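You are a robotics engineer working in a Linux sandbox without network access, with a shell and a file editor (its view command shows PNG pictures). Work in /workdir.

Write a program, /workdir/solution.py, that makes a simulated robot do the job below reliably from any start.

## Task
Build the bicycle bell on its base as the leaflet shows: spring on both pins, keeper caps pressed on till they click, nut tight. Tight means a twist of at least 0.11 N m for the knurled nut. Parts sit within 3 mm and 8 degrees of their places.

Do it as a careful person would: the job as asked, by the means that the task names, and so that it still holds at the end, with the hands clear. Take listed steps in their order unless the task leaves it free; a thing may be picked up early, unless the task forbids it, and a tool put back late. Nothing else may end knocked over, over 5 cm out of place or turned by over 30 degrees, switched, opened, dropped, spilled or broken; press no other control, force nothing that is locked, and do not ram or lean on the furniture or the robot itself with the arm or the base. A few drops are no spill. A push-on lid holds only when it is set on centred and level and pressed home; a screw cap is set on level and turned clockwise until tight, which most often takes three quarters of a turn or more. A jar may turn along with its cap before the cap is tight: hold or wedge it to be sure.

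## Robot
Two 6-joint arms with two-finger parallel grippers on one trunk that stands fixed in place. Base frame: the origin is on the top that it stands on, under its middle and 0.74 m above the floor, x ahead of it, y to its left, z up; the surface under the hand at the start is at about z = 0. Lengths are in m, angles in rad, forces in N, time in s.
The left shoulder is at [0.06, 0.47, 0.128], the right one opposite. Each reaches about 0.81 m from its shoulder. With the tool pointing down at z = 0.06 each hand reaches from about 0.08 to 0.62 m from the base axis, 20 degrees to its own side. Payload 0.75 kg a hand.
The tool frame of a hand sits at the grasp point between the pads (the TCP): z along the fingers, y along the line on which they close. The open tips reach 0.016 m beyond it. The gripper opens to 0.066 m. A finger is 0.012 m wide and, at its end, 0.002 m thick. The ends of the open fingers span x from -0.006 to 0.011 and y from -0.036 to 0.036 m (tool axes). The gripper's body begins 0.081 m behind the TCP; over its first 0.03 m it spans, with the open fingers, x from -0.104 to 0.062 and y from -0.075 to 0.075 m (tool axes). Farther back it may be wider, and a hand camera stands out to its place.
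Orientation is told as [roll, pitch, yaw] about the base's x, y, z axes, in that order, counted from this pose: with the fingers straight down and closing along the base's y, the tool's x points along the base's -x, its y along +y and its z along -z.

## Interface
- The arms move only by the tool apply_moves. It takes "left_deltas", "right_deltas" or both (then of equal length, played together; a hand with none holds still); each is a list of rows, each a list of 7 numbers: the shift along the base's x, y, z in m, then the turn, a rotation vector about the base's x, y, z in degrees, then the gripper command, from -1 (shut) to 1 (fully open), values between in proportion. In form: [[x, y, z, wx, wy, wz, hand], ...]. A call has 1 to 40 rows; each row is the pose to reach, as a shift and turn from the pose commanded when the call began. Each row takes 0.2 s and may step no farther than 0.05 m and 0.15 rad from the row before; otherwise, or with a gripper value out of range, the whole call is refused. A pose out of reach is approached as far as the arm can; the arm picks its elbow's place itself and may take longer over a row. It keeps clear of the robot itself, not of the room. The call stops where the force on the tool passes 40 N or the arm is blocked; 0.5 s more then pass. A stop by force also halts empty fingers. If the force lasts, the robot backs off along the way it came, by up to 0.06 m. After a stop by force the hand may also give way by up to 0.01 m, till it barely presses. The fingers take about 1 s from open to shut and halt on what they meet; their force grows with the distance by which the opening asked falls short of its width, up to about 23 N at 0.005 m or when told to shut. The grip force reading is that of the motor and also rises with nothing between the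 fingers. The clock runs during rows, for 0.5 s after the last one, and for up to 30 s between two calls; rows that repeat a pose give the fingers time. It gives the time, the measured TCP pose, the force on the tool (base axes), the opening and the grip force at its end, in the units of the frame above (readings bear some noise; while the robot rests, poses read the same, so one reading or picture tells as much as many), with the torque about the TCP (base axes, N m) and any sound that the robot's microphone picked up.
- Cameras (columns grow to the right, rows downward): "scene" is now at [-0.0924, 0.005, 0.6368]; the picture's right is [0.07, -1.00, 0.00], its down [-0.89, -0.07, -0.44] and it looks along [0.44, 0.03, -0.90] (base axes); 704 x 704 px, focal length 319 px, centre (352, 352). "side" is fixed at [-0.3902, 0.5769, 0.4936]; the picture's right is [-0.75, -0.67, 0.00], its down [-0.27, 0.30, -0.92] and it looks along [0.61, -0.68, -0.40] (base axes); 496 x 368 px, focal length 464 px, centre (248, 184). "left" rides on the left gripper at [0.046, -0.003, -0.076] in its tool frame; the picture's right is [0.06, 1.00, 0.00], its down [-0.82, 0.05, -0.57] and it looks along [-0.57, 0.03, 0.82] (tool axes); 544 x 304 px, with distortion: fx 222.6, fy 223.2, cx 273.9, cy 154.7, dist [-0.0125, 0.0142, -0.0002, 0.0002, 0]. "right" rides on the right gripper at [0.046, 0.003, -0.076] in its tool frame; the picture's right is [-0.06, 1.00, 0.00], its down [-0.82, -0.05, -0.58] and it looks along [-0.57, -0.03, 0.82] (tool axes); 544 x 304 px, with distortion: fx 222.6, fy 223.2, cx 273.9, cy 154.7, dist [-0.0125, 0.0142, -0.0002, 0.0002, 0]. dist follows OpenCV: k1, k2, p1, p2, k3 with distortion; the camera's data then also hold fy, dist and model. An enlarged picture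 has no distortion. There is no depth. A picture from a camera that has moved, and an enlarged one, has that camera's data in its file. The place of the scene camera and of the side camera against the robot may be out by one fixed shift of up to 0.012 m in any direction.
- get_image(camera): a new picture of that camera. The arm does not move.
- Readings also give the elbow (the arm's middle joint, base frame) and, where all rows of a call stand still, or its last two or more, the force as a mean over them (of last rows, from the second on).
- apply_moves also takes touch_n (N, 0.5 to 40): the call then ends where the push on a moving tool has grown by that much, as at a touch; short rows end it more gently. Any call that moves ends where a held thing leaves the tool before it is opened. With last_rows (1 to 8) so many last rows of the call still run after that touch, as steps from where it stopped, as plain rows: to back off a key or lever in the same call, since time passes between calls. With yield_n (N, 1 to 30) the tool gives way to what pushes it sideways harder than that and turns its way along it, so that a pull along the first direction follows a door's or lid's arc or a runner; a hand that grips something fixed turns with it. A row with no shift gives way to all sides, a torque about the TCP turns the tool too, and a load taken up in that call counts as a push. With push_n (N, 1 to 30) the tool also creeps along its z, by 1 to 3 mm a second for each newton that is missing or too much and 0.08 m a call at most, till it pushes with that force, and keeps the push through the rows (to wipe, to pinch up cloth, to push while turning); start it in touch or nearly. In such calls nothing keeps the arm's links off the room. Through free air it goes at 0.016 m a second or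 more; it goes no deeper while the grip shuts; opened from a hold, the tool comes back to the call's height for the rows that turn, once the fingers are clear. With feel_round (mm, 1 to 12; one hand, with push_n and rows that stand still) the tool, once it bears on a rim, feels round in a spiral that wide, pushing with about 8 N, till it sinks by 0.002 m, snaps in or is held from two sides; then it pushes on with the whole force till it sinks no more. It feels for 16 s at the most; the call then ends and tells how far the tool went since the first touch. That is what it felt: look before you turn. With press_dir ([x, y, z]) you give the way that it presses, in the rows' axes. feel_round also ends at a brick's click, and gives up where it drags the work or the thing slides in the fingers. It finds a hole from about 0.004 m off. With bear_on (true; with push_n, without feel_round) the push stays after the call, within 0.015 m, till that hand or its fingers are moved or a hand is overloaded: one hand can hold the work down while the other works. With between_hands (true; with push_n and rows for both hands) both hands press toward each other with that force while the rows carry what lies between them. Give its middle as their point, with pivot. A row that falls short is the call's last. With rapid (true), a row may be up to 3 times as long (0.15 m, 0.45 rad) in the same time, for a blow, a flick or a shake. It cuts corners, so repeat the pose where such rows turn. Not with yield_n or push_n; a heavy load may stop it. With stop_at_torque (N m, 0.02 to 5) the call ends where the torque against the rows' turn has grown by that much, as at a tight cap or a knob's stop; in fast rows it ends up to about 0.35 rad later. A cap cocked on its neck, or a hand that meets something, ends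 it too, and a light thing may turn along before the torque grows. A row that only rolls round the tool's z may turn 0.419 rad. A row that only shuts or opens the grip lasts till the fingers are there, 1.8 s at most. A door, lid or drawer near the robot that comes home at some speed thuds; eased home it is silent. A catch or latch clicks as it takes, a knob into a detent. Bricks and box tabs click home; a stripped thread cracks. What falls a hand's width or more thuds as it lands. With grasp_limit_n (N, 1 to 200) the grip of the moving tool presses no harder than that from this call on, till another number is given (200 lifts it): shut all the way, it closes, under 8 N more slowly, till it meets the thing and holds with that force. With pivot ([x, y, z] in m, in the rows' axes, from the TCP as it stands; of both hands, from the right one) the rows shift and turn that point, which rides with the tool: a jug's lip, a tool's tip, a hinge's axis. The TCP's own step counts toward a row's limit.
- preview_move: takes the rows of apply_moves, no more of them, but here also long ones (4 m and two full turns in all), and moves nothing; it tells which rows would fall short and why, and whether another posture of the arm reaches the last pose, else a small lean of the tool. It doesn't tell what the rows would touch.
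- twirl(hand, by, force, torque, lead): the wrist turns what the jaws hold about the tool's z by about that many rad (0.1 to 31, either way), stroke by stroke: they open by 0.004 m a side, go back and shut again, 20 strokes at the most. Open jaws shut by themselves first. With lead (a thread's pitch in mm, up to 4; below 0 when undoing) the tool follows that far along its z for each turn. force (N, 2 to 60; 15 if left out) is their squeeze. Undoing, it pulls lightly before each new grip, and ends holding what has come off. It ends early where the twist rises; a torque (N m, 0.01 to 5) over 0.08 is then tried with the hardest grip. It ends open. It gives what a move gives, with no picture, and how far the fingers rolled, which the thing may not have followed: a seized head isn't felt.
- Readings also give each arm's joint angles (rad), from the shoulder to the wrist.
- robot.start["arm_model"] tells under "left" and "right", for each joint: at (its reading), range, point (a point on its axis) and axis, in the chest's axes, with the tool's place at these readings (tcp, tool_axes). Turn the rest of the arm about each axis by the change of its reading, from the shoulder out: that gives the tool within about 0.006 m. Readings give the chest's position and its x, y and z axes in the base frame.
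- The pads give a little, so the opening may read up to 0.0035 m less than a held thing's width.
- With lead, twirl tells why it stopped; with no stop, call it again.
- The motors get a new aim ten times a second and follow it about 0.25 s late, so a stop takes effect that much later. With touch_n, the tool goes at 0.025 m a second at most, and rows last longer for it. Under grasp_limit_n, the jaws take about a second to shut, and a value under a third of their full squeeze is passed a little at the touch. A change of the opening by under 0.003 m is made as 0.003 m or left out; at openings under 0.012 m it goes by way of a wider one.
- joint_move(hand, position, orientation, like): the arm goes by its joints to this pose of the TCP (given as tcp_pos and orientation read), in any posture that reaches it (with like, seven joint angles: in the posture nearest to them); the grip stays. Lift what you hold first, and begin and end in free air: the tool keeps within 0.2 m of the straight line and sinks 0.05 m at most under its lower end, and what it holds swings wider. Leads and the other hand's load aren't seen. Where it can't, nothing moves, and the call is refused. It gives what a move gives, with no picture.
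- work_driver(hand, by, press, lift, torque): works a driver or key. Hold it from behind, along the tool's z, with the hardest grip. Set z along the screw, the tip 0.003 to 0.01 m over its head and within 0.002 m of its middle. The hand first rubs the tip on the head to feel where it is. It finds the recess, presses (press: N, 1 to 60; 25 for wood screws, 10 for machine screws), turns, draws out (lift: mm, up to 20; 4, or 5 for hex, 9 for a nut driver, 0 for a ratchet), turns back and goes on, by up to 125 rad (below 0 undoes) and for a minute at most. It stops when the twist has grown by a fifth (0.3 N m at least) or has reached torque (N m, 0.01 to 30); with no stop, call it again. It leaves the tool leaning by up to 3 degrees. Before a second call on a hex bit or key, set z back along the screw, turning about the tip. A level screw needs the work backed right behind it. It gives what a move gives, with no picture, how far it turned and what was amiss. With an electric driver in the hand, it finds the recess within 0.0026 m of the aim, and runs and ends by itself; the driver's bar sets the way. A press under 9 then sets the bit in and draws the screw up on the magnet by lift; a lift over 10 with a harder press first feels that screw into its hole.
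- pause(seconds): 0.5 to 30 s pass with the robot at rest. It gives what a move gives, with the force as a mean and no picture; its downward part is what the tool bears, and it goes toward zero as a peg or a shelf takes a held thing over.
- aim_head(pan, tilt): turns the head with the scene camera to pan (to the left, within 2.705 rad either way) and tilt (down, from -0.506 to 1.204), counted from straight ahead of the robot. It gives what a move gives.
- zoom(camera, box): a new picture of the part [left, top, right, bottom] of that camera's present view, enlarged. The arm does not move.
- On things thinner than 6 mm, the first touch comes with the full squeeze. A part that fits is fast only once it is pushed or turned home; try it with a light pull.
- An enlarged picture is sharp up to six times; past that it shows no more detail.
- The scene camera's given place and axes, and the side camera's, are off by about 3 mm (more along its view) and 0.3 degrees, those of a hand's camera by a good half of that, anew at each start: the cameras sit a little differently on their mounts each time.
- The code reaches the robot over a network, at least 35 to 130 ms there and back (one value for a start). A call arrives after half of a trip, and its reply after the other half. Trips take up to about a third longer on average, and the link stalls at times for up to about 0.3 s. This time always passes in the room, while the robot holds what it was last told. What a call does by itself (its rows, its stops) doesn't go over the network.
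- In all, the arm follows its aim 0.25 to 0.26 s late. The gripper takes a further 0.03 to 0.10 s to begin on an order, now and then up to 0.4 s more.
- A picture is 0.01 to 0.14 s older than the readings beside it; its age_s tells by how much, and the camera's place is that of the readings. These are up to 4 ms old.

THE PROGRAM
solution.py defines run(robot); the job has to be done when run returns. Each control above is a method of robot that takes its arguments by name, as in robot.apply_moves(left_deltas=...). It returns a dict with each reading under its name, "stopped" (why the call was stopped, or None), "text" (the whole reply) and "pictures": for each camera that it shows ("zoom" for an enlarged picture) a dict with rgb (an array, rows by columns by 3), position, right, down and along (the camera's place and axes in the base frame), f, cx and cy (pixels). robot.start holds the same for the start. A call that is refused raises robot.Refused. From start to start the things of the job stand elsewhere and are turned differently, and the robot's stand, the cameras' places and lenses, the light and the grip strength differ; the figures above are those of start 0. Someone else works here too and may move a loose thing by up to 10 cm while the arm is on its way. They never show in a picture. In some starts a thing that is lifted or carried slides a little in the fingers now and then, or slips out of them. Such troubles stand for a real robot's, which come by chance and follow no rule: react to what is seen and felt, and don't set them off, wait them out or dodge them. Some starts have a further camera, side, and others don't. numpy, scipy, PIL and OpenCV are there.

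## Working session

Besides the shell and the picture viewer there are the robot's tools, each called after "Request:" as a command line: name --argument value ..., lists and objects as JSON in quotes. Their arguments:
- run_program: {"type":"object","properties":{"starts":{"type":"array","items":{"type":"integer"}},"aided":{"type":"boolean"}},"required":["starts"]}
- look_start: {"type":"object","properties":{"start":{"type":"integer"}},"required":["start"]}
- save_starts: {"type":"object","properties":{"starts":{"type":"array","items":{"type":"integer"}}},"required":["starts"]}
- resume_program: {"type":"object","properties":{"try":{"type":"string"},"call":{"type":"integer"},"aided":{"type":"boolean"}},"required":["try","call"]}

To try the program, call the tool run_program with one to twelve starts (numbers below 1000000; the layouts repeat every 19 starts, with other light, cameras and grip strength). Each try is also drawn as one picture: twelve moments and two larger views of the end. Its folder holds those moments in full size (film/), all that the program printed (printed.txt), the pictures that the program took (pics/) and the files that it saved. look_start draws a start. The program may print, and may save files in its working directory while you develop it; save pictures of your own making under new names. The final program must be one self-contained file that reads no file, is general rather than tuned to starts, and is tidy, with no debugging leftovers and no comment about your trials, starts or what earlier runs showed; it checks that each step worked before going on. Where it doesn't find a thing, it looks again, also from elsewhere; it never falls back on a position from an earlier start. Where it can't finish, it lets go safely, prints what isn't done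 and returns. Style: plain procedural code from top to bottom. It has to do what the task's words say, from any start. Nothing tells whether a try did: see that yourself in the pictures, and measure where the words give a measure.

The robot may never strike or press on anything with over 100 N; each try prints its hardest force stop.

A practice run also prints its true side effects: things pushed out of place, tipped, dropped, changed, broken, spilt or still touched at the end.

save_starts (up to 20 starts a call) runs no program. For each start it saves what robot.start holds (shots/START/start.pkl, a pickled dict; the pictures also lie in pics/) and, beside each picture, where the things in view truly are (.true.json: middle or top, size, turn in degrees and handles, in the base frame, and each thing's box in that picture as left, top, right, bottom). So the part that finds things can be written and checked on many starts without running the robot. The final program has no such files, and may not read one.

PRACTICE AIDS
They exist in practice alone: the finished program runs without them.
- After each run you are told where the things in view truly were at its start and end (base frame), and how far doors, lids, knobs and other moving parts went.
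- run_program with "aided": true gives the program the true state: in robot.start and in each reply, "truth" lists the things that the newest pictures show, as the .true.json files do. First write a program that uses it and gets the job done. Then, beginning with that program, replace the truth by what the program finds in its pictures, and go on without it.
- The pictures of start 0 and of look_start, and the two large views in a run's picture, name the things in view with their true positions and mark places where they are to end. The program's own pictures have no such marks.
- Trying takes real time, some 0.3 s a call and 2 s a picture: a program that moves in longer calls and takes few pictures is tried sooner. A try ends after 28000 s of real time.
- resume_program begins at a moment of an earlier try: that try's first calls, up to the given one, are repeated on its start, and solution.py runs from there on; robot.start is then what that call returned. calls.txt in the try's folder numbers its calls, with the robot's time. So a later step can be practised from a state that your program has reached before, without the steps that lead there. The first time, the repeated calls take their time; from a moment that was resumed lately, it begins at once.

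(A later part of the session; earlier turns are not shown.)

```bash
cd /workdir; cat src/70_plan.py
```

```text
# ---------------------------------------------------------------- choosing hands and grips

HOVER = 0.035
SHOVE = 0.035
PADDLE_OPENING, COIL_OPENING = 0.05, 0.014
TILTS = (0, 12, -12, 24, -24, 36, -36, 48, -48)


def part_of(world, name):
    return next(part for part in world["parts"] if part["name"] == name)


def seat_of(world, part):
    """The frame in which a part is to end."""
    if part["kind"] == "spring":
        first = carry(part["host"]["frame"], np.array([*PIN_ON_LEVER, 3.1]) * MM)
        second = carry(world["bell"], np.array([*SPRING_PIN, 3.1]) * MM)
        return pose([*(first + second)[:2] / 2, second[2]], turn(UP * math.atan2(*(second - first)[1::-1])))
    host = part["host"]["frame"] if part["host"] else world["bell"]
    return pose(carry(host, np.array(part["seat"]) * MM), turn(UP * math.radians(yaw_of(host))))


def hover_over(world, part):
    """How far above its seat a part is brought first: well over the post."""
    return max(part["entry"] + 0.025, DISH_HEIGHT + POST_HEIGHT + 0.015 - seat_of(world, part)[2, 3])


def wide_opening(part):
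    return part["width"] + 0.010


def release_opening(part):
    return max(part["width"] + 0.005, 0.0125)


def grip_on(part, yaw, tilt, shallow=0.0):
    """A grip frame in the part's frame. A tilted hand holds with the lower corners of its fingertips."""
    sine, cosine = abs(math.sin(math.radians(tilt))), abs(math.cos(math.radians(tilt)))
    aside = 2.5 * MM * np.clip(math.sin(math.radians(2 * tilt)) / 0.75, -1, 1)
    deepest = part["band"] - part["floor"] - shallow
    depth = np.clip((deepest - (4.92 * MM - abs(aside)) * sine) / max(cosine, 0.1), min(deepest, 1.2 * MM), deepest)
    return pose([0, 0, part["band"]]) @ spun(z=yaw) @ spun(y=tilt) @ pose(rotation=DOWN) @ pose([aside, 0, depth])


def grips_for(part, tilts=TILTS):
    """The ways of holding a part, each with its cost."""
    return [((tilt / 35) ** 2 + 0.6 * shallow, grip_on(part, yaw, tilt, shallow * MM))
            for tilt in tilts if tilt >= part["least_tilt"] for yaw in part["yaws"] for shallow in part["shallows"]]


def alike_turns(part):
    return [spun(z=yaw) for yaw in np.arange(0, 359, part["period"] or (15 if part["pegged"] else 7.5))]


def reach_cost(hand, frame, rise):
    """The strain of working at a frame that is approached from so far above."""
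    angles = arm_angles(hand, as_read(hand, frame))
    top = arm_angles(hand, as_read(hand, shifted(frame, rise * UP)), angles[4])
    if top[2] < 0.5 or abs(top[4]) < 0.25 or abs(top[3] - angles[3]) > 0.7 or (top != within_limits(hand, top)).any():
        return math.inf
    return strain(hand, angles)


def room_cost(blocks, hand, frame, opening, back, distance, flare=0.0):
    """The cost of the tightest place on the way to a frame. With flare, more room is wanted farther back."""
    cost = 0.0
    for step in np.linspace(3 * MM, distance, max(3, int(distance / 0.013) if flare else 0)):
        tips, body = clearance(blocks, shifted(frame, step * back), opening)
        if tips < 1.6 * MM or body < 6 * MM:
            return math.inf
        cost = max(cost, 400 * max(0, 4 * MM + flare * step - tips) + 50 * max(0, 0.03 - body))
    return cost if arm_clearance(blocks, hand, arm_angles(hand, as_read(hand, frame))) > 0 else math.inf


def mast_cost(frame, opening):
    """The cost of fingers near the mast's foot, which the arm shuns by readings that may be a centimetre off."""
    corners = np.concatenate([finger_corners(opening, side, back) for side in (-1, 1) for back in (0, 15, 30, 45)])
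    corners = carry(frame, corners * MM)
    return 700 * max(0, MAST_FOOT + 0.015 - np.linalg.norm(corners[corners[:, 2] < 0.045, :2], axis=1).min(initial=1))


def shows(world, hand, frame, spot):
    """Whether a spot on the table shows in the hand's camera when the fingertips are at this frame."""
    lens = world["lenses"][hand["name"]]
    eye = frame @ pose(-hand["tips"]) @ lens["mount"]
    return in_picture(dict(lens, frame=eye), spot, 20) and (
        spot[2] > DISH_HEIGHT or not hidden(world["stand"], world["bell"], eye[:3, 3], spot[None], 4 * MM)[0])


def approach(world, blocks, hand, frame, opening, slanted):
    """The cost and the way of coming to a frame on the table: from above, or else along the fingers."""
    if clearance(blocks, frame, opening)[0] > 0.1 * MM:
        ways = [(0.0, UP, HOVER), (0.5, -frame[:3, 2], 2 * HOVER)]
        for extra, back, distance in ways[:2 if slanted else 1]:
            # The hand arrives some millimetres off its aim, so it starts from where there is room for that.
            while distance < 0.11 and min(clearance(blocks, shifted(frame, (distance + 0.02) * back), opening)) < 0.012:
                distance += 0.015
            if all(shows(world, hand, shifted(frame, step * back), frame[:3, 3] + 6 * MM * UP) for step in (0.01, distance + 0.02)):
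                cost = room_cost(blocks, hand, frame, opening, back, distance, 0.05)
                if cost < math.inf:
                    return cost + extra + mast_cost(frame, opening), back, distance
    return math.inf, None, None


def plan_pick(world, blocks, hand, part, grip, bound=math.inf):
    """The cost of taking a part by this grip, and the way to do it. Ways that have failed cost more."""
    def finish_cost(choice):
        turned, opening = choice
        frame = part["frame"] @ turned @ grip
        if clearance(itself, frame, part["width"] + 2 * MM)[0] < 0:
            return math.inf, None
        cost, back, distance = approach(world, blocks, hand, frame, opening, not part["pegged"] or part["kind"] == "spring")
        return cost, dict(hand=hand, grip=turned @ grip, turned=turned, back=back, distance=distance, opening=opening)

    itself = obstacles([(part["shape"], part["frame"])])
    options = []
    for turned in alike_turns(part):
        frame = part["frame"] @ turned @ grip
        if frame[2, 2] < -0.55:
            unlike = [norm(gap(frame, other)[3:]) for name, other in part["failed"] if name == hand["name"]]
            cost = reach_cost(hand, frame, HOVER) + 0.7 * len(unlike) * np.exp(-(np.array(unlike) / 0.35) ** 2).sum()
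            options.append((cost, (turned, wide_opening(part))))
            if not part["pegged"]:
                options.append((cost + 0.9, (turned, release_opening(part))))
    return cheapest(options, finish_cost, bound)


def plan_seat(world, blocks, hand, part, grip, bound=math.inf):
    """The cost of seating a part that is held by this grip, and the turn in which to do it."""
    seat, rise, options = seat_of(world, part), hover_over(world, part), []
    for turned in alike_turns(part):
        frame = shifted(seat @ turned @ grip, part["entry"] * UP)
        options.append((reach_cost(hand, frame, rise - part["entry"]), turned))
    seat = shifted(seat, (part["drop"] - MM) * UP)
    return cheapest(options, lambda turned: (room_cost(blocks, hand, seat @ turned @ grip, release_opening(part), UP, rise), turned), bound)


def plan_direct(world, part):
    """The best hand and grip for taking a part from where it lies straight to its seat."""
    around, others = obstacles(standing(world)), obstacles(standing(world, part))

    def finish_cost(choice):
        hand, grip = choice
        seat_cost, turned = plan_seat(world, others, hand, part, grip)
        pick_cost, plan = plan_pick(world, around, hand, part, grip) if seat_cost < math.inf else (math.inf, None)
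        return seat_cost + pick_cost, plan and dict(plan, seat_turn=turned @ inverse(plan["turned"]))

    grips = grips_for(part, dict(nut=(0,), rotor=(*TILTS, 60, 72)).get(part["kind"], TILTS))
    return cheapest([(cost, (hand, grip)) for hand in world["hands"].values() for cost, grip in grips], finish_cost, 9)


def plan_turning(world, part):
    """The best hand and grip for turning a part where it sits."""
    blocks = obstacles(standing(world))
    options = [(cost + 0.3 * hand["parked"], (hand, grip)) for hand in world["hands"].values() for cost, grip in grips_for(part)]
    return cheapest(options, lambda choice: plan_pick(world, blocks, choice[0], part, choice[1]))[1]


def plan_centring(world, lever):
    """A hand and a grip frame around the place where the lever's paddle belongs, with the camera facing the dish."""
    paddle = seat_of(world, lever) @ spun(z=PADDLE_ANGLE) @ pose([41 * MM, 0, 9 * MM]) @ spun(z=180)
    blocks, options = obstacles(standing(world)), []
    for hand, tilt in itertools.product(world["hands"].values(), TILTS):
        frame = paddle @ spun(y=tilt) @ pose(rotation=DOWN)
        options.append(((tilt / 35) ** 2 + 0.3 * hand["parked"] + reach_cost(hand, frame, HOVER), (hand, frame)))
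    return cheapest(options, lambda choice: (room_cost(blocks, *choice, PADDLE_OPENING, UP, HOVER), choice))[1]


def plan_press(world, part):
    """A hand and a grip frame for pressing on a cap with the shut fingertips."""
    top, blocks, options = carry(part["frame"], [0, 0, part["corners"][:, 2].max()]), obstacles(standing(world, part)), []
    for hand, yaw, lean in itertools.product(world["hands"].values(), range(0, 360, 15), (0, 7, 14, 20)):
        frame = pose(top, facing(hand, pose(top))) @ spun(y=-lean) @ spun(z=yaw) @ pose(rotation=DOWN)
        cost = (lean / 10) ** 2 + abs(math.cos(math.radians(yaw))) * lean / 10 + 0.3 * hand["parked"]
        options.append((cost + reach_cost(hand, frame, HOVER), (hand, frame)))
    return cheapest(options, lambda choice: (room_cost(blocks, *choice, 0.0, UP, HOVER), choice))[1]


def plan_screwing(world, nut):
    """The hand that stands best upright over the nut, and its grip frame above it."""
    options = []
    for hand in world["hands"].values():
        frame = pose(seat_of(world, nut)[:3, 3], facing(hand, world["bell"]) @ DOWN)
        options.append((reach_cost(hand, frame, HOVER) + 0.3 * hand["parked"], hand, shifted(frame, HOVER * UP)))
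    return min(options, key=lambda option: option[0])[1:]


def free_spots(world, blocks, part):
    """Level places with room for a part, those first that both hands reach."""
    grid = np.array([[x, y, z] for x in np.arange(0.08, 0.46, 0.02) for y in np.arange(-0.3, 0.31, 0.02) for z in (0, BOARD_TOP)])
    ring = round_points(0, 0, part["radius"] + 0.012, 0, 12)
    spots = []
    for spot in grid:
        solid_below = spot[2] == 0 or room_for(blocks, spot + ring - 3 * MM * UP).max() < 0
        higher = blocks["points"][(blocks["points"][:, 2] > spot[2] + MM) & (blocks["points"][:, 2] < 0.05)]
        if solid_below and room_for(blocks, spot[None] + 4 * MM * UP)[0] > 0 and (
                np.linalg.norm((higher - spot)[:, :2], axis=1).min() > part["radius"] + 0.015):
            far = max(norm((spot - hand["shoulder"])[:2]) for hand in world["hands"].values())
            room = room_for(blocks, spot + np.array([[0, 0, 0.07], [0, 0, 0.11]])).min()
            spots.append((20 * max(0, far - 0.53) + 15 * max(0, 0.07 - room) + 5 * max(0, 0.11 - norm((spot - world["bell"][:3, 3])[:2])), spot))
    chosen = []
    for cost, spot in sorted(spots, key=lambda item: item[0]):
        if len(chosen) < 5 and all(norm(spot - other) > 0.05 for _, other in chosen):
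            chosen.append((cost, spot))
    return chosen


def plan_place(blocks, spots, hand, part, grip):
    """The cost and the frame of setting down a part held by this grip: upright, or from upside down on its side."""
    yaw, tilt = math.degrees(math.atan2(-grip[0, 1], grip[1, 1])), math.degrees(math.atan2(grip[2, 0], -grip[2, 2]))
    options = []
    leans = (0,) if part["kind"] == "rotor" and abs(tilt) < 110 else (0, 10, 20, 30)
    for (spot_cost, spot), heading, rest in itertools.product(spots, range(0, 360, 20), leans):
        ending = -math.copysign(rest + (90 if abs(tilt) > 110 else 0), tilt)
        turned = spun(z=heading) @ spun(y=ending) @ spun(z=-yaw)
        corners = carry(turned, part["corners"] - part["middle"])
        place = pose(spot - corners[:, 2].min() * UP) @ turned @ pose(-part["middle"])
        options.append((spot_cost + (rest / 12) ** 2 + reach_cost(hand, place @ grip, HOVER), place))
    return cheapest(options, lambda place: (room_cost(blocks, hand, place @ grip, wide_opening(part), UP, HOVER), place))


def plan_relay(world, part):
    """The best way of taking a part to set it down where it can be taken better."""
    around, others = obstacles(standing(world)), obstacles(standing(world, part))
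    spots = free_spots(world, others, part)
    tilts = (116, -116, 128, -128, 140, -140) if lean_of(part["frame"]) > 135 else range(-72, 73, 6)

    def finish_cost(choice):
        hand, grip = choice
        pick_cost, plan = plan_pick(world, around, hand, part, grip)
        return pick_cost + (plan_place(others, spots, hand, part, grip)[0] if plan else 0), plan

    return cheapest([(0.3 * cost, (hand, grip)) for hand in world["hands"].values() for cost, grip in grips_for(part, tilts)], finish_cost)


def unrolled(frame):
    """The frame turned about its x till its y is level."""
    return frame @ spun(x=-math.degrees(math.atan2(frame[2, 1], frame[2, 2])))


def plan_pinch(world, spring):
    """A hand and a grip frame for taking the spring across its coil, which needs the least room."""
    blocks, options = obstacles(standing(world, spring)), []
    ways = itertools.product(world["hands"].values(), (0, 5, -5, 9, -9), (0, 180), range(-48, 49, 6), (0, 15, -15, 30, -30))
    for hand, offset, yaw, tilt, sway in ways:
        frame = unrolled(spring["frame"]) @ pose([offset * MM, 0, 0]) @ spun(z=sway) @ grip_on(spring, yaw, tilt, 0.5 * MM)
        options.append(((tilt / 35) ** 2 + (sway / 20) ** 2 + abs(offset) / 10, (hand, frame)))

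    def finish_cost(choice):
        hand, frame = choice
        cost = reach_cost(hand, frame, HOVER) + mast_cost(frame, COIL_OPENING)
        if cost == math.inf or not shows(world, hand, shifted(frame, -0.02 * frame[:3, 2]), spring["frame"][:3, 3]):
            return math.inf, None
        return cost + room_cost(blocks, hand, frame, COIL_OPENING, -frame[:3, 2], 2 * HOVER), choice

    return cheapest(options, finish_cost)[1]


def crowding(blocks, part, spot, level):
    """How much stands beside and above a part that lies at a spot."""
    beside = room_for(blocks, round_points(*spot, part["radius"] + 0.01, level + 4 * MM, 12))
    above = room_for(blocks, np.array([[*spot, z] for z in (0.06, 0.08, 0.11)]))
    return 0.3 * (beside < 0).sum() + 100 * max(0, 0.045 - above.min())


def plan_shove(world, part):
    """A hand, a grip frame and a shift with which the shut fingertips push a hemmed-in part into the open."""
    others, around = obstacles(standing(world, part)), obstacles(standing(world))
    skin, middle = obstacles([(part["shape"], part["frame"])])["points"], carry(part["frame"], part["middle"])
    level, options = skin[:, 2].min(), []
    slants = [(0, 0), *itertools.product((12, 24, 36, 48), range(0, 360, 30))]
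    for heading in range(0, 360, 15):
        way = spun(z=heading)[:3, 0]
        if min(room_for(others, skin[::4] + share * SHOVE * way + 2 * MM * UP).min() for share in (0.3, 0.6, 1)) < 0:
            continue
        end = (middle + SHOVE * way)[:2]
        crowded = crowding(others, part, end, level)
        if crowded > 0.9 * crowding(others, part, middle[:2], level):
            continue
        far = min(norm(end - hand["shoulder"][:2]) for hand in world["hands"].values())
        start = middle - way * (((middle - skin[skin[:, 2] < level + 0.012]) @ way).max() + 9 * MM)
        for (lean, sway), yaw in itertools.product(slants, range(0, 360, 30)):
            axes = spun(z=heading + sway) @ spun(y=-lean) @ spun(z=yaw - sway) @ pose(rotation=DOWN)
            frame = shifted(axes, [*start[:2], level + 1.5 * MM + 5 * MM * abs(axes[2, 0])])
            cost = crowded + 40 * max(0, far - 0.52) + (lean / 40) ** 2 + 0.5 * (yaw % 90 > 0)
            options += [(cost, (hand, frame, SHOVE * way)) for hand in world["hands"].values()]

    def finish_cost(choice):
        hand, frame, shift = choice
        cost = 0.0
        for blocks, place in ((around, frame), (others, shifted(frame, shift))):
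            cost += reach_cost(hand, place, HOVER) / 2 + mast_cost(place, 0.0)
            if cost < math.inf:
                cost += room_cost(blocks, hand, place, 0.0, -frame[:3, 2], 2 * HOVER)
        return cost, choice

    return cheapest(options, finish_cost)[1]


def plan_lookout(world, hands, point, distance, side=None):
    """A hand and a grip frame from which its camera sees a point, if possible from a given side."""
    placed = standing(world)
    blocks, options = obstacles(placed), []
    for hand, yaw, tilt in itertools.product(hands, range(0, 360, 20), (0, 15, -15, 30, -30, 45, -45)):
        frame = pose(point) @ spun(z=yaw) @ spun(y=tilt) @ pose(rotation=DOWN) @ pose([0, 0, -distance])
        eye = carry(frame @ pose(-hand["tips"]), world["lenses"][hand["name"]]["mount"][:3, 3])
        slant = 0 if side is None else 3 * norm(unit(eye - point)[:2] - 0.45 * side[:2])
        options.append((reach_cost(hand, frame, 0.01) + (tilt / 35) ** 2 + slant + 0.3 * hand["parked"], (hand, frame, eye)))

    def finish_cost(choice):
        hand, frame, eye = choice
        room = travel_room(blocks, hand, arm_angles(hand, as_read(hand, frame)))
        blind = any(hidden(shape, place, eye, np.array([point + 0.06 * UP * (point[2] > 0.05)]), 4 * MM)[0] for shape, place in world["fixed"])
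        return math.inf if room < 0.015 else 3 * blind + 60 * max(0, 0.035 - room), (hand, frame)

    return cheapest(options, finish_cost)[1]
```

```bash
cd /workdir; cat src/80_act.py
```

```text
# ---------------------------------------------------------------- looking with the hands

GOOD_MATCH = 0.28


def spread_in(frame, origin, sigmas):
    """Covariance of a pose at origin, from spreads in mm and degrees along and about the axes of a frame."""
    axes = frame[:3, :3]
    mix = np.block([[axes, np.cross(axes.T, origin - frame[:3, 3]).T], [np.zeros((3, 3)), axes]])
    return mix @ np.diag(np.r_[np.array(sigmas[:3]) * MM, np.radians(sigmas[3:])] ** 2) @ mix.T


def hand_covers(world, hand, *apart_from):
    """What may hide something at the bell from a hand's camera, apart from the base itself."""
    others = [part for part in world["parts"] if not any(part is other for other in apart_from)]
    covers = [finger_cover(hand)] + [(part["shape"], part["frame"], 0.4 * MM) for part in others if part["built"]]
    return covers + [(part["shape"], grip_frame(hand) @ hand["hold"], MM) for part in others if part is hand["held"]]


def sight_fingers(world, hand):
    """Finds where the fingertips lie before the hand's camera."""
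    frame, shape = grip_frame(hand), fingers_shape(hand["opening"])
    view = zoom_on(world, hand["name"], carry(frame, shape["points"]), 8 * MM)
    seen, match, _ = locate(shape, [frame], [view], spread(3, 3, 0.2, 0.2), 6 * MM)
    trace_view('fingers', view, [(shape, seen)])
    trace('fingers', match, carry(inverse(true_tool(hand)), seen[:3, 3]) * 1e3)
    if match > GOOD_MATCH:
        hand["tips"] = carry(inverse(true_tool(hand)), seen[:3, 3])
    return match > GOOD_MATCH


def sight_fixed(world, hand, shape, frame, covariance, reach, but=None):
    """Fits something whose frame is known in a hand's camera, and mends the hand's pose by it."""
    view, covers = zoom_on(world, hand["name"], carry(frame, shape["points"]), reach), hand_covers(world, hand, but)
    deeper = unit(frame[:3, 3] - view["frame"][:3, 3]) * math.sqrt(covariance[2, 2])
    guesses = [shifted(frame, share * deeper) for share in (0, 0.9, -0.9, 1.8, -1.8)]
    seen, match, _ = locate(shape, guesses, [view], covariance, reach, covers, 8)
    trace_view('fixed', view, [(shape, seen)], covers)
    trace('  fixed', match, gap(frame, seen) * DEG, hand['offset'] * 1e3, np.degrees(turn_of(hand['lean'])))
    if match > 0.22:
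        correct(hand, seen, frame)
        hand["at_bell"] = hand["lean"], hand["offset"]
    return match > 0.22


def sight_surroundings(world, hand, view):
    """Mends a hand's pose by all that is known and shows in its whole picture. Tells whether that was enough."""
    eye, covers = view["frame"], hand_covers(world, hand)
    loose = [(part["shape"], part["frame"]) for part in world["parts"] if part["pegged"] and part["frame"] is not None]
    fixed = [(shape, frame) for shape, frame in world["fixed"][1:] if shape is not world["leaflet"]]
    scene = dict(pieces=[(shape, inverse(eye) @ frame) for shape, frame in fixed[:1] + loose + fixed[1:]])
    starts = [(0.5, eye)]
    for guess in (eye @ spun(z=twist) for twist in (0, 3, -3)):
        for score, shift in slide(scene, guess, view, 36, covers, 2):
            starts.append((score * (1 - (norm(shift) / 70) ** 2), guess @ pose(rotation=turn(np.array([-shift[1], shift[0], 0]) / view["f"]))))
    covariance = spread_in(true_tool(hand), eye[:3, 3], (5, 5, 5, 3, 3, 3))
    fits = [refine(scene, start, [view], eye, covariance, covers, (6.0, 3.0, 1.5, 1.0))
            for _, start in sorted(starts, key=lambda item: -item[0])[:4]]
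    seen, match, _ = max(fits, key=lambda fit: fit[1])
    count = len(seen_edges(scene, seen, view, covers)[0])
    trace_view('around', view, [(scene, seen)], covers[:1])
    trace('  around', match, count, gap(eye, seen) * DEG)
    if match < 0.33 or count < 150:
        return False
    correct(hand, seen, eye)
    view["frame"] = eye @ inverse(seen) @ eye
    return True


def sight_bell(world, hand, rough):
    """Mends a hand's pose by the bell's base or, once that is covered, by the dome."""
    dome = part_of(world, "dome")
    if dome["built"]:
        seat = seat_of(world, dome)
        require(sight_fixed(world, hand, dome["shape"], seat, spread(8, 5, 0.05, 0.05), 0.015 if rough else 4 * MM, dome), "the dome was not seen")
        sight_fixed(world, hand, world["crown"], seat, spread(0.7, 0.2, 0.05, 0.05), 1.5 * MM, dome)
        return
    if rough:
        require(sight_fixed(world, hand, world["stand"], world["bell"], spread(12, 9, 3, 3), 0.03), "the stand was not seen")
    require(sight_fixed(world, hand, world["dish"], world["bell"], spread(2, 2, 1, 1), 3 * MM), "the base was not seen")


def close_up(world, hand, part, reach):
    return zoom_on(world, hand["name"], carry(part["frame"], part["corners"]), reach + 3 * MM)


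def fit_part(view, part, covariance, reach, covers, turns=(np.eye(4),), depths=(0,)):
    """Fits a part near its known frame. Gives the frame and the match.

    The search starts from each of the turns, and from each of the depths, which are shares of its distance."""
    about, away = pose(part["middle"]), carry(part["frame"], part["middle"]) - view["frame"][:3, 3]
    guesses = [shifted(part["frame"], depth * away) @ about @ turned @ inverse(about) for turned in turns for depth in depths]
    seen, match, _ = locate(part["shape"], guesses, [view], covariance, reach, covers)
    trace_view(part['kind'], view, [(part["shape"], seen)], covers)
    trace('  part', part['name'], match, gap(part['frame'], seen) * DEG)
    return seen, match


def swings(part, most):
    """The yaws from which to search for a part that may have turned by so many degrees."""
    most = min(most, 5) if part["kind"] == "gear" else most if part["period"] else 0
    return sorted(np.linspace(-most, most, 2 * round(most / 5) + 1), key=abs)


def grips(hand, part):
    return part["width"] - 3.8 * MM < hand["opening"] < part["width"] + 1.5 * MM


def sight_held(world, hand):
    """Measures how the part lies between the fingers; it may have slid or twisted there."""
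    part, frame = hand["held"], grip_frame(hand)
    part["frame"] = frame @ hand["hold"]
    require(grips(hand, part), "it has left the fingers")
    covers = [finger_cover(hand), (world["post"], world["bell"], 0.5 * MM)]
    covariance = spread_in(frame, part["frame"][:3, 3], (1.5, 0.6, 1.0, 1.5, 2.5, 4))
    seen, match = fit_part(close_up(world, hand, part, 3 * MM), part, covariance, 3 * MM, covers)
    if match < max(0.4, 0.8 * hand["match"]):
        axes = part["frame"][:3, :3].T @ frame[:3, :3]
        turns = [spun(*pitch * axes[:, 1]) @ spun(z=yaw) for pitch in sorted(range(-40, 41, 10), key=abs)
                 for yaw in swings(part, 12)]
        wider = fit_part(close_up(world, hand, part, 8 * MM), part, 9 * covariance, 8 * MM, covers, turns)
        seen, match = wider if wider[1] > 1.15 * match else (seen, match)
    hand["unseen"] = 0 if match > GOOD_MATCH else hand["unseen"] + 1
    require(hand["unseen"] < 3, "it was not seen in the fingers")
    if match > GOOD_MATCH:
        part["frame"], hand["hold"], hand["match"] = seen, inverse(frame) @ seen, max(match, 0.9 * hand["match"])


def sight_built(world, hand, part, swing, loose=False):
    """Measures a part on the bell that may have swung by so many degrees or, if loose, be off its seat."""
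    riders = [other for other in world["parts"] if other["host"] is part and other["built"] and part["kind"] == "rotor"]
    place = seat_of(world, part)[:3, 3] + UP * part["drop"] * (part["kind"] == "nut") / 2
    model = dict(part, frame=pose(place, turn(UP * math.radians(yaw_of(part["frame"])))), middle=np.zeros(3))
    if part["kind"] == "spring":
        model["frame"], swing = seat_of(world, part), 0
    if riders:
        model["shape"] = rotor_shape(*([other["seat"][0] for other in riders if other["kind"] == kind] for kind in ("ring", "cap")))
    covers = hand_covers(world, hand, part, *riders, part["kind"] == "spring" and part["host"]) + [(world["post"], world["bell"], 0)]
    turns = [spun(z=yaw) for yaw in swings(part, swing)]
    view = close_up(world, hand, model, 4 * MM if loose else 1.5 * MM)
    seen, match = fit_part(view, model, spread(0.7, 0.7, 1.0, 4 if swing else 1), 1.4 * MM, covers, turns)
    if part["swing"] and 0 < match < 0.4:
        every = [spun(z=yaw) for yaw in swings(part, part["swing"])]
        swung = fit_part(close_up(world, hand, model, 0.015), model, spread(0.7, 0.7, 1.0, 4), 1.4 * MM, covers, every)
        seen, match = swung if swung[1] > max(0.4, 1.3 * match) else (seen, match)
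    if loose:
        turns = [spun(z=yaw) for yaw in (0, 7, -7)] if part["kind"] == "spring" else turns
        free = fit_part(view, model, spread(2, 2, 2, 4), 4 * MM, covers, turns, (0, -0.02, 0.02, -0.04))
        seen, match = free if free[1] > (1.0 if part["kind"] == "nut" else 1.15) * match else (seen, match)
    # Depth is the least sure, and only the spring can lie a little lower than its seat.
    ray, sunk = seen[:3, 3] - view["frame"][:3, 3], (seat_of(world, part) - seen)[2, 3]
    if 0 < sunk < 6 * MM and part["kind"] != "spring":
        seen = shifted(seen, ray * sunk / ray[2])
    if match > GOOD_MATCH:
        part["frame"] = seen
        for rider in riders:
            rider["frame"] = seat_of(world, rider)
    return match > GOOD_MATCH


def may_roll(part):
    return part["kind"] == "spring" and not part["pegged"]


def follow_part(world, hand, part, reach):
    """Fits a part that is to be taken in a hand's camera. What it seems shifted by is put down to the hand."""
    covers = hand_covers(world, hand, part) + [(world["post" if part["frame"][2, 3] > 0.07 else "stand"], world["bell"], MM)]
    turns = [spun(z=yaw) for yaw in swings(part, 6 if reach > 5 * MM else 0)]
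    depths = (0, -0.04, 0.04) if reach > 3 * MM else (0,)
    covariance = spread(reach / MM, min(reach / MM, 4), 1, 3)
    if may_roll(part):
        covariance += spread_in(part["frame"], part["frame"][:3, 3], (0, 0, 0, 8, 0, 0))
    seen, match = fit_part(close_up(world, hand, part, reach), part, covariance, reach, covers, turns, depths)
    # At the first look, a part's peg may be taken for the part.
    found = match > (0.22 if reach < 5 * MM else 0.36 if part["pegged"] else GOOD_MATCH)
    if found:
        shift = carry(part["frame"], part["middle"]) - carry(seen, part["middle"])
        hand["offset"], part["frame"] = hand["offset"] + shift, shifted(seen, shift)
    return found


# ---------------------------------------------------------------- taking and placing

def bring(world, hand, frame):
    """Parks the other hand, and takes this one to a frame in free air."""
    for other in world["hands"].values():
        if other is not hand:
            park(obstacles(standing(world)), other)
    travel(obstacles(standing(world)), hand, frame)


def look_from(world, hands, point, distance, side=None):
    """Brings one of the hands to where it sees a point. Gives that hand and its whole picture, or None."""
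    lookout = plan_lookout(world, hands, point, distance, side)
    if lookout is None:
        return None
    hand, frame = lookout
    trust_bell(hand)
    set_opening(hand, FULL_OPENING)
    bring(world, hand, frame)
    view = zoom_on(world, hand["name"])
    view["placed"] = sight_surroundings(world, hand, view)
    learn_table(world, view)
    return hand, view


def rake(world, hand, part):
    """Draws a part away from the mast toward a slanting hand, whose shut fingers reach over it and bear on its top."""
    frame, top = grip_frame(hand), carry(part["frame"], part["corners"])[:, 2].max()
    way, middle = unit(-frame[:3, 2] * [1, 1, 0]), carry(part["frame"], part["middle"]) * [1, 1, 0]
    aside = unit(middle - (middle @ way) * way)
    above = pose(middle - 7 * MM * way + 2 * MM * aside + (top + 8 * MM) * UP, turn(0.1 * np.cross(UP, way)) @ frame[:3, :3])
    require(min(clearance(obstacles(standing(world, part)), above, 0.0)) > MM, "there is no room to reach over it")
    rise(hand, 0.02, -frame[:3, 2])
    set_opening(hand, 0.0)
    sink(hand, shifted(above, 0.016 * way), back=unit(way - UP), last=5 * MM)
    follow_part(world, hand, part, 4 * MM)
    sink(hand, above, back=way, last=3 * MM)
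    trace('  above', gap(above, grip_frame(hand)) * DEG, hand['lead'] * DEG)
    sink(hand, shifted(grip_frame(hand), MM * way + (above - grip_frame(hand))[2, 3] * UP - 8 * MM * UP), guided=True)
    trace('  hook', gap(above, grip_frame(hand)) * DEG, hand['lead'] * DEG)
    sink(hand, shifted(grip_frame(hand), 0.024 * way - MM * UP), back=-way, last=5 * MM)
    part["frame"], part["failed"] = shifted(part["frame"], 0.015 * way), []
    rise(hand, 2 * HOVER, -frame[:3, 2])
    hand["retreat"] = None


def pick(world, part, plan):
    """Takes a part and lifts it. One that is not seen gets a second look before it counts as lost."""
    hand, grip, back = plan["hand"], plan["grip"], plan["back"]
    set_opening(hand, plan["opening"], grasp_limit_n=200)
    bring(world, hand, shifted(part["frame"] @ grip, (plan["distance"] + 0.02) * back))
    if not part["pegged"]:
        sight_surroundings(world, hand, zoom_on(world, hand["name"]))
    part["failed"].append((hand["name"], part["frame"] @ grip))
    part["sure"], planned, lowest = False, part["frame"], -0.8 * MM * may_roll(part)
    for reach, height, last in ((0.015, plan["distance"] - 0.01, 5 * MM), (4 * MM, 0.012, 3 * MM), (2 * MM, lowest, 2 * MM)):
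        if not follow_part(world, hand, part, reach) and height > 0:
            part["frame"] = None if len(part["failed"]) % 2 == 0 else part["frame"]
            raise Mishap("it was not at its place")
        if norm(gap(planned, part["frame"])[3:]) > 0.22:
            part["sure"] = bool(part["failed"].pop())
            raise Mishap("it lies otherwise than it seemed")
        goal = shifted(part["frame"] @ grip, height * back)
        sink(hand, goal, back=back, last=last)
        short = (grip_frame(hand) - goal)[:3, 3] @ back
        if short > 4.5 * MM and "robot's body" in hand["reply"]["text"] and back[2] < 0.85:
            rake(world, hand, part)
            raise Mishap("it lay too near the mast")
        require(short < 4.5 * MM, "the fingers did not get down to it")
    if short < -1.5 * MM:
        rise(hand, 8 * MM, back)
        short = sink(hand, shifted(goal, MM * back), back=back, last=1.5 * MM)
        require(short < 3.5 * MM, "the fingers did not get down to it")
    set_opening(hand, 0.0, grasp_limit_n=part["squeeze"])
    trace('  shut', hand['opening'] * 1e3, short * 1e3, gap(part['frame'] @ grip, grip_frame(hand))[:3] * 1e3)
    require(grips(hand, part), "the fingers missed it")
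    hand.update(held=part, hold=inverse(grip_frame(hand)) @ part["frame"], match=0.0, unseen=1)
    part["pegged"] = part["over_bell"] = False
    sight_held(world, hand)
    rise(hand, plan["distance"], back)
    sight_held(world, hand)
    part["failed"].pop()


def let_go(world, hand, distance, share=1.0):
    """Opens as wide as there is room for, and draws back."""
    part, frame = hand["held"], grip_frame(hand)
    part["frame"] = frame @ hand["hold"]
    blocks = obstacles(standing(world))
    roomy = clearance(blocks, shifted(frame, 3 * MM * UP), wide_opening(part))[0] > 2.5 * MM
    hand["held"] = None
    set_opening(hand, wide_opening(part) if roomy else release_opening(part), grasp_limit_n=200)
    trace('  open', roomy, gap(frame, grip_frame(hand))[:3] * 1e3)
    rise(hand, distance, share=share)


def put_down(world, hand):
    """Sets the held part down at a free place."""
    part, blocks = hand["held"], obstacles(standing(world))
    trust_bell(hand)
    place = plan_place(blocks, free_spots(world, blocks, part), hand, part, inverse(hand["hold"]))[1]
    require(place is not None, "there is no place to put it down")
    frame = place @ inverse(hand["hold"])
    trace('  put down', place[:3, 3] * 1e3, lean_of(place))
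    bring(world, hand, shifted(frame, HOVER * UP))
    sink(hand, shifted(frame, 0.011 * UP), last=4 * MM)
    short = sink(hand, shifted(frame, -0.012 * UP), guided=True)
    trace('  short', short * 1e3)
    hand["offset"] = hand["offset"] + (0.012 - short) * UP
    let_go(world, hand, HOVER, 0.5)
    part["sure"] = False


def shove(world, part, hand, frame, shift):
    """Pushes a part along the table with the shut fingertips."""
    back = -frame[:3, 2]
    trust_bell(hand)
    set_opening(hand, 0.0, grasp_limit_n=200)
    bring(world, hand, shifted(frame, 2 * HOVER * back))
    sight_surroundings(world, hand, zoom_on(world, hand["name"]))
    for reach, height, last in ((0.015, 0.02, 4 * MM), (4 * MM, 0.0, 2 * MM)):
        follow_part(world, hand, part, reach)
        require(sink(hand, shifted(frame, height * back), back=back, last=last) < 4 * MM, "the fingers did not get behind it")
    short = sink(hand, shifted(frame, shift), back=-unit(shift), last=5 * MM)
    part["frame"], part["pegged"] = shifted(part["frame"], unit(shift) * max(0, norm(shift) - short - 6 * MM)), False
    rise(hand, 2 * HOVER, back)


def aim(world, hand, height):
    """The grip frame at which the held part is so far above its seat."""
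    return shifted(seat_of(world, hand["held"]) @ hand["turn"] @ inverse(hand["hold"]), height * UP)


def lower(world, hand, height, **options):
    return sink(hand, aim(world, hand, height), hand["hold"][:3, 3], **options)


def rehearse(world, part, plan):
    """Looks at the bell from where the hand will hold the dome, which then hides it."""
    hand, frame = plan["hand"], seat_of(world, part) @ plan["seat_turn"] @ plan["grip"]
    trust_bell(hand)
    set_opening(hand, FULL_OPENING)
    bring(world, hand, shifted(frame, hover_over(world, part) * UP))
    sight_bell(world, hand, True)
    sink(hand, shifted(frame, (part["entry"] + 3 * MM) * UP), last=5 * MM)
    sight_bell(world, hand, False)


def line_up(world, hand):
    """Lowers the held part in stages till its bore meets the pin. Before each, it is measured against its seat."""
    part = hand["held"]
    entry = SHOULDER_HEIGHT if part["kind"] == "rotor" else part["entry"]
    stages = (part["entry"] + 0.02, 5 * MM), (entry + 9 * MM, 3 * MM), (entry - MM, 2 * MM)
    for index, (height, last) in enumerate(stages):
        sight_held(world, hand)
        if part["kind"] != "dome":
            sight_bell(world, hand, index == 0)
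        if part["host"] and part["kind"] != "nut" and index < 2:
            sight_built(world, hand, part["host"], 0 if index else 10)
        require(part["kind"] != "spring" or abs(askew(world, part["host"])) < 8, "the lever has swung away")
        trace('  at', gap(aim(world, hand, 0), grip_frame(hand)) * DEG)
        lower(world, hand, height, last=last, waits=5 * (index == 2))


def send_home(world, hand):
    """Takes the part from the top of its pin down to its seat. Tells whether it got there."""
    part = hand["held"]
    short = lower(world, hand, part["drop"], last=2.5 * MM, guided=True, stray=3.3 * MM)
    trace('  short', short * 1e3)
    if part["kind"] not in ("spring", "cap", "nut") or hand["clicked"] or short == math.inf:
        return short < part["slack"] or hand["clicked"]
    # These enter by so little, or slip past their pins so easily, that only the camera can tell.
    sight_held(world, hand)
    sight_bell(world, hand, False)
    if part["kind"] == "spring":
        miss = off_seat(world, part)
        aside, above = np.linalg.norm(miss[:, :2], axis=1).max(), miss[:, 2].max() - part["entry"]
        return (aside < 2 * MM and above < 0) or (aside < MM and above < 1.8 * MM)
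    miss = part["frame"][:3, 3] - seat_of(world, part)[:3, 3]
    trace('  entered', miss * 1e3)
    return hand["clicked"] or miss[2] < (part["entry"] + part["drop"]) / 2 or (part["kind"] == "nut" and norm(miss[:2]) < 0.8 * MM)


def askew(world, part):
    """By how many degrees a part is turned from its seat."""
    return wrapped(yaw_of(part["frame"]) - yaw_of(seat_of(world, part)), part["period"]) if part["period"] else 0


def off_seat(world, part):
    """How far a part's bore, or each of the spring's eyes, is from where it is to end."""
    ends = np.array([[-SPRING_EYE, 0, 0], [SPRING_EYE, 0, 0]] if part["kind"] == "spring" else [[0, 0, 0]]) * MM
    miss = np.array([min(carry(part["frame"], ends) - end, key=norm) for end in carry(seat_of(world, part), ends)])
    trace('  off', part['name'], miss.ravel() * 1e3, askew(world, part), lean_of(part['frame']))
    return miss


def sits(world, part):
    """Whether a part, as last measured, is on its pin or pins and down on its seat."""
    miss = off_seat(world, part)
    farthest, highest = (3.5 * MM, part["entry"] + MM) if part["kind"] == "nut" else (2.2 * MM, 2.5 * MM)
    return np.linalg.norm(miss[:, :2], axis=1).max() < farthest and -2.5 * MM < miss[:, 2].min() and miss[:, 2].max() < highest


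def seen_seated(world, hand, part):
    """Whether the hand's camera shows a part at its place; None if it does not show it at all."""
    if part["kind"] != "dome":
        sight_bell(world, hand, True)
    if part["host"] and part["kind"] != "nut":
        if not sight_built(world, hand, part["host"], 25 if part["kind"] == "cap" else 10) and part["kind"] == "spring":
            return None
    return sits(world, part) if sight_built(world, hand, part, 15, True) else None


def check_seated(world, hand, part):
    """Makes sure that a part which was just let go sits at its place, if need be by a second look from elsewhere."""
    part["built"] = True
    verdict = seen_seated(world, hand, part)
    trace_truth(world, part)
    if not verdict and look_from(world, [hand], seat_of(world, part)[:3, 3], 0.075, -grip_frame(hand)[:3, 0]):
        verdict = seen_seated(world, hand, part)
    part["built"] = bool(verdict) or part["fast"]
    if verdict is None and not part["built"]:
        part["frame"] = None
    require(part["built"], "it does not sit at its place")


def seat(world, hand):
    """Puts the held part on its seat, lets go of it and checks it."""
    part, hand["clicked"] = hand["held"], False
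    trust_bell(hand)
    bring(world, hand, aim(world, hand, hover_over(world, part) + 5 * MM))
    for tries_left in (4, 3, 2, 1, 0):
        line_up(world, hand)
        home = send_home(world, hand)
        trace('  seated', home, gap(aim(world, hand, 0), grip_frame(hand)) * DEG)
        if home:
            break
        require(tries_left, "it does not go onto its pin")
        rise(hand, 0.03, share=0.5)
    part["fast"], part["over_bell"] = hand["clicked"] and part["kind"] == "cap", True
    let_go(world, hand, hover_over(world, part))
    check_seated(world, hand, part)


# ---------------------------------------------------------------- making fast

ROLL_AXIS = np.array([-4.0, 0, 0]) * MM  # in the grip frame
STROKE = 5.4
TIGHT = 0.18  # N m
STRAIGHT = 3.5  # degrees


def press_on(world, cap):
    """Presses a cap till it clicks, with the shut fingertips, which cannot slide along it."""
    plan = plan_press(world, cap)
    require(plan, "no hand can press it")
    hand, frame = plan
    hand["clicked"] = False
    trust_bell(hand)
    set_opening(hand, 0.0)
    bring(world, hand, shifted(frame, (HOVER + 5 * MM) * UP))
    sight_bell(world, hand, True)
    sink(hand, shifted(frame, 0.012 * UP), last=4 * MM)
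    require(follow_part(world, hand, cap, 4 * MM), "it was not seen under the fingers")
    trace_checkpoint(world, 'press')
    sink(hand, shifted(frame, MM * UP))
    press(hand, 34)
    cap["fast"] = hand["clicked"]
    rise(hand, HOVER)
    set_opening(hand, 0.04)
    check_seated(world, hand, cap)
    require(cap["fast"], "it did not click")


def seen_straight(world, hand, part):
    sight_bell(world, hand, True)
    seen = sight_built(world, hand, part, 15)
    trace('  askew', askew(world, part))
    trace_truth(world, part)
    return seen and abs(askew(world, part)) < STRAIGHT


def centre_lever(world, lever):
    """Swings the lever to its place, unless it is there: the fingers shut around where its paddle belongs."""
    plan = plan_centring(world, lever)
    if plan is None:
        return True
    hand, frame = plan
    trace('== centre', hand['name'], np.degrees(math.asin(frame[2, 0])))
    trust_bell(hand)
    set_opening(hand, PADDLE_OPENING)
    bring(world, hand, shifted(frame, (HOVER + 0.015) * UP))
    if seen_straight(world, hand, lever):
        return True
    sink(hand, shifted(frame, 0.015 * UP), last=4 * MM)
    sight_bell(world, hand, False)
    require(sink(hand, frame) < 4 * MM, "the fingers did not get down to it")
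    set_opening(hand, 0.0)
    set_opening(hand, PADDLE_OPENING)
    lever["frame"] = seat_of(world, lever)
    rise(hand, HOVER + 0.015)
    return seen_straight(world, hand, lever)


def turn_straight(world, rotor):
    """Turns the rotor by its hub till it points as the leaflet shows, unless it does."""
    trace('  askew', askew(world, rotor))
    plan = plan_turning(world, rotor) if abs(askew(world, rotor)) > STRAIGHT else None
    if plan is None:
        return True
    hand, grip = plan["hand"], plan["grip"]
    trust_bell(hand)
    set_opening(hand, wide_opening(rotor))
    bring(world, hand, shifted(rotor["frame"] @ grip, (HOVER + 0.015) * UP))
    for height, last in ((0.015, 4 * MM), (0.0, 2 * MM)):
        sight_bell(world, hand, height > 0)
        sight_built(world, hand, rotor, 5)
        short = sink(hand, shifted(rotor["frame"] @ grip, height * UP), last=last)
        require(short < 4 * MM, "the fingers did not get down to it")
    set_opening(hand, 0.0)
    about, angle = pose(rotor["frame"][:3, 3]), np.clip(-askew(world, rotor), -30, 30)
    tool, swing = true_tool(hand), about @ spun(z=angle) @ inverse(about)
    send(hand, [nudged(hand["command"], gap(tool, swing @ tool) * share) for share in (0.5, 1, 1)])
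    rotor["frame"] = swing @ rotor["frame"]
    set_opening(hand, wide_opening(rotor))
    rise(hand, HOVER + 0.015)
    return seen_straight(world, hand, rotor)


def twist(hand):
    """The torque with which the hand's roll is resisted."""
    return -hand["read"][:3, 2] @ hand["reply"][hand["name"] + "_ft_torque"]


def straddle(world, hand, nut):
    """Brings the open fingers around the nut, with the wrist's axis on the post, unless they are there."""
    def goal(height):
        heading = math.radians(yaw_of(grip_frame(hand) @ pose(rotation=DOWN)))
        return pose(seat_of(world, nut)[:3, 3] + height * UP, turn(UP * heading) @ DOWN) @ pose(-ROLL_AXIS)

    sight_bell(world, hand, True)
    miss = gap(goal(0), grip_frame(hand))
    trace('  straddle', miss * DEG)
    if norm(miss[:2]) > 3 * MM or not 1.2 * MM < miss[2] < 7 * MM:
        if miss[2] < 0.02:
            rise(hand, 0.022)
        sink(hand, goal(0.016), ROLL_AXIS, last=4 * MM)
        sight_bell(world, hand, False)
        require(sink(hand, goal(5 * MM), ROLL_AXIS) < 3 * MM, "the fingers did not get down to it")


def tighten(hand):
    """Turns on in small steps till the twist is well over what is asked. Tells whether it came to that."""
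    for _ in range(8):
        roll(hand, 0.045)
        trace('   twist', twist(hand))
        if twist(hand) > TIGHT:
            return True
        if hand["sense"] * arm_angles(hand, hand["read"])[5] > 2.88:
            break
    return False


def screw_on(world, nut):
    """Turns the nut down stroke by stroke, and tight."""
    hand, frame = plan_screwing(world, nut)
    trust_bell(hand)
    set_opening(hand, 0.03)
    bring(world, hand, frame)
    by_joints(hand, hand["command"], angles_now(hand, hand["command"]))
    for _ in range(14):
        roll(hand, -STROKE / 2 - hand["sense"] * arm_angles(hand, hand["command"])[5])
        straddle(world, hand, nut)
        set_opening(hand, 0.0)
        tight = grips(hand, nut) and not roll(hand, STROKE, stop_at_torque=0.08) and tighten(hand)
        set_opening(hand, 0.03)
        if tight or not sight_built(world, hand, nut, 0, True):
            break
    rise(hand, HOVER)
    check_seated(world, hand, nut)
    nut["fast"] = tight and nut["frame"][2, 3] < seat_of(world, nut)[2, 3] + 2.5 * MM
    require(nut["fast"], "it did not come tight")
```

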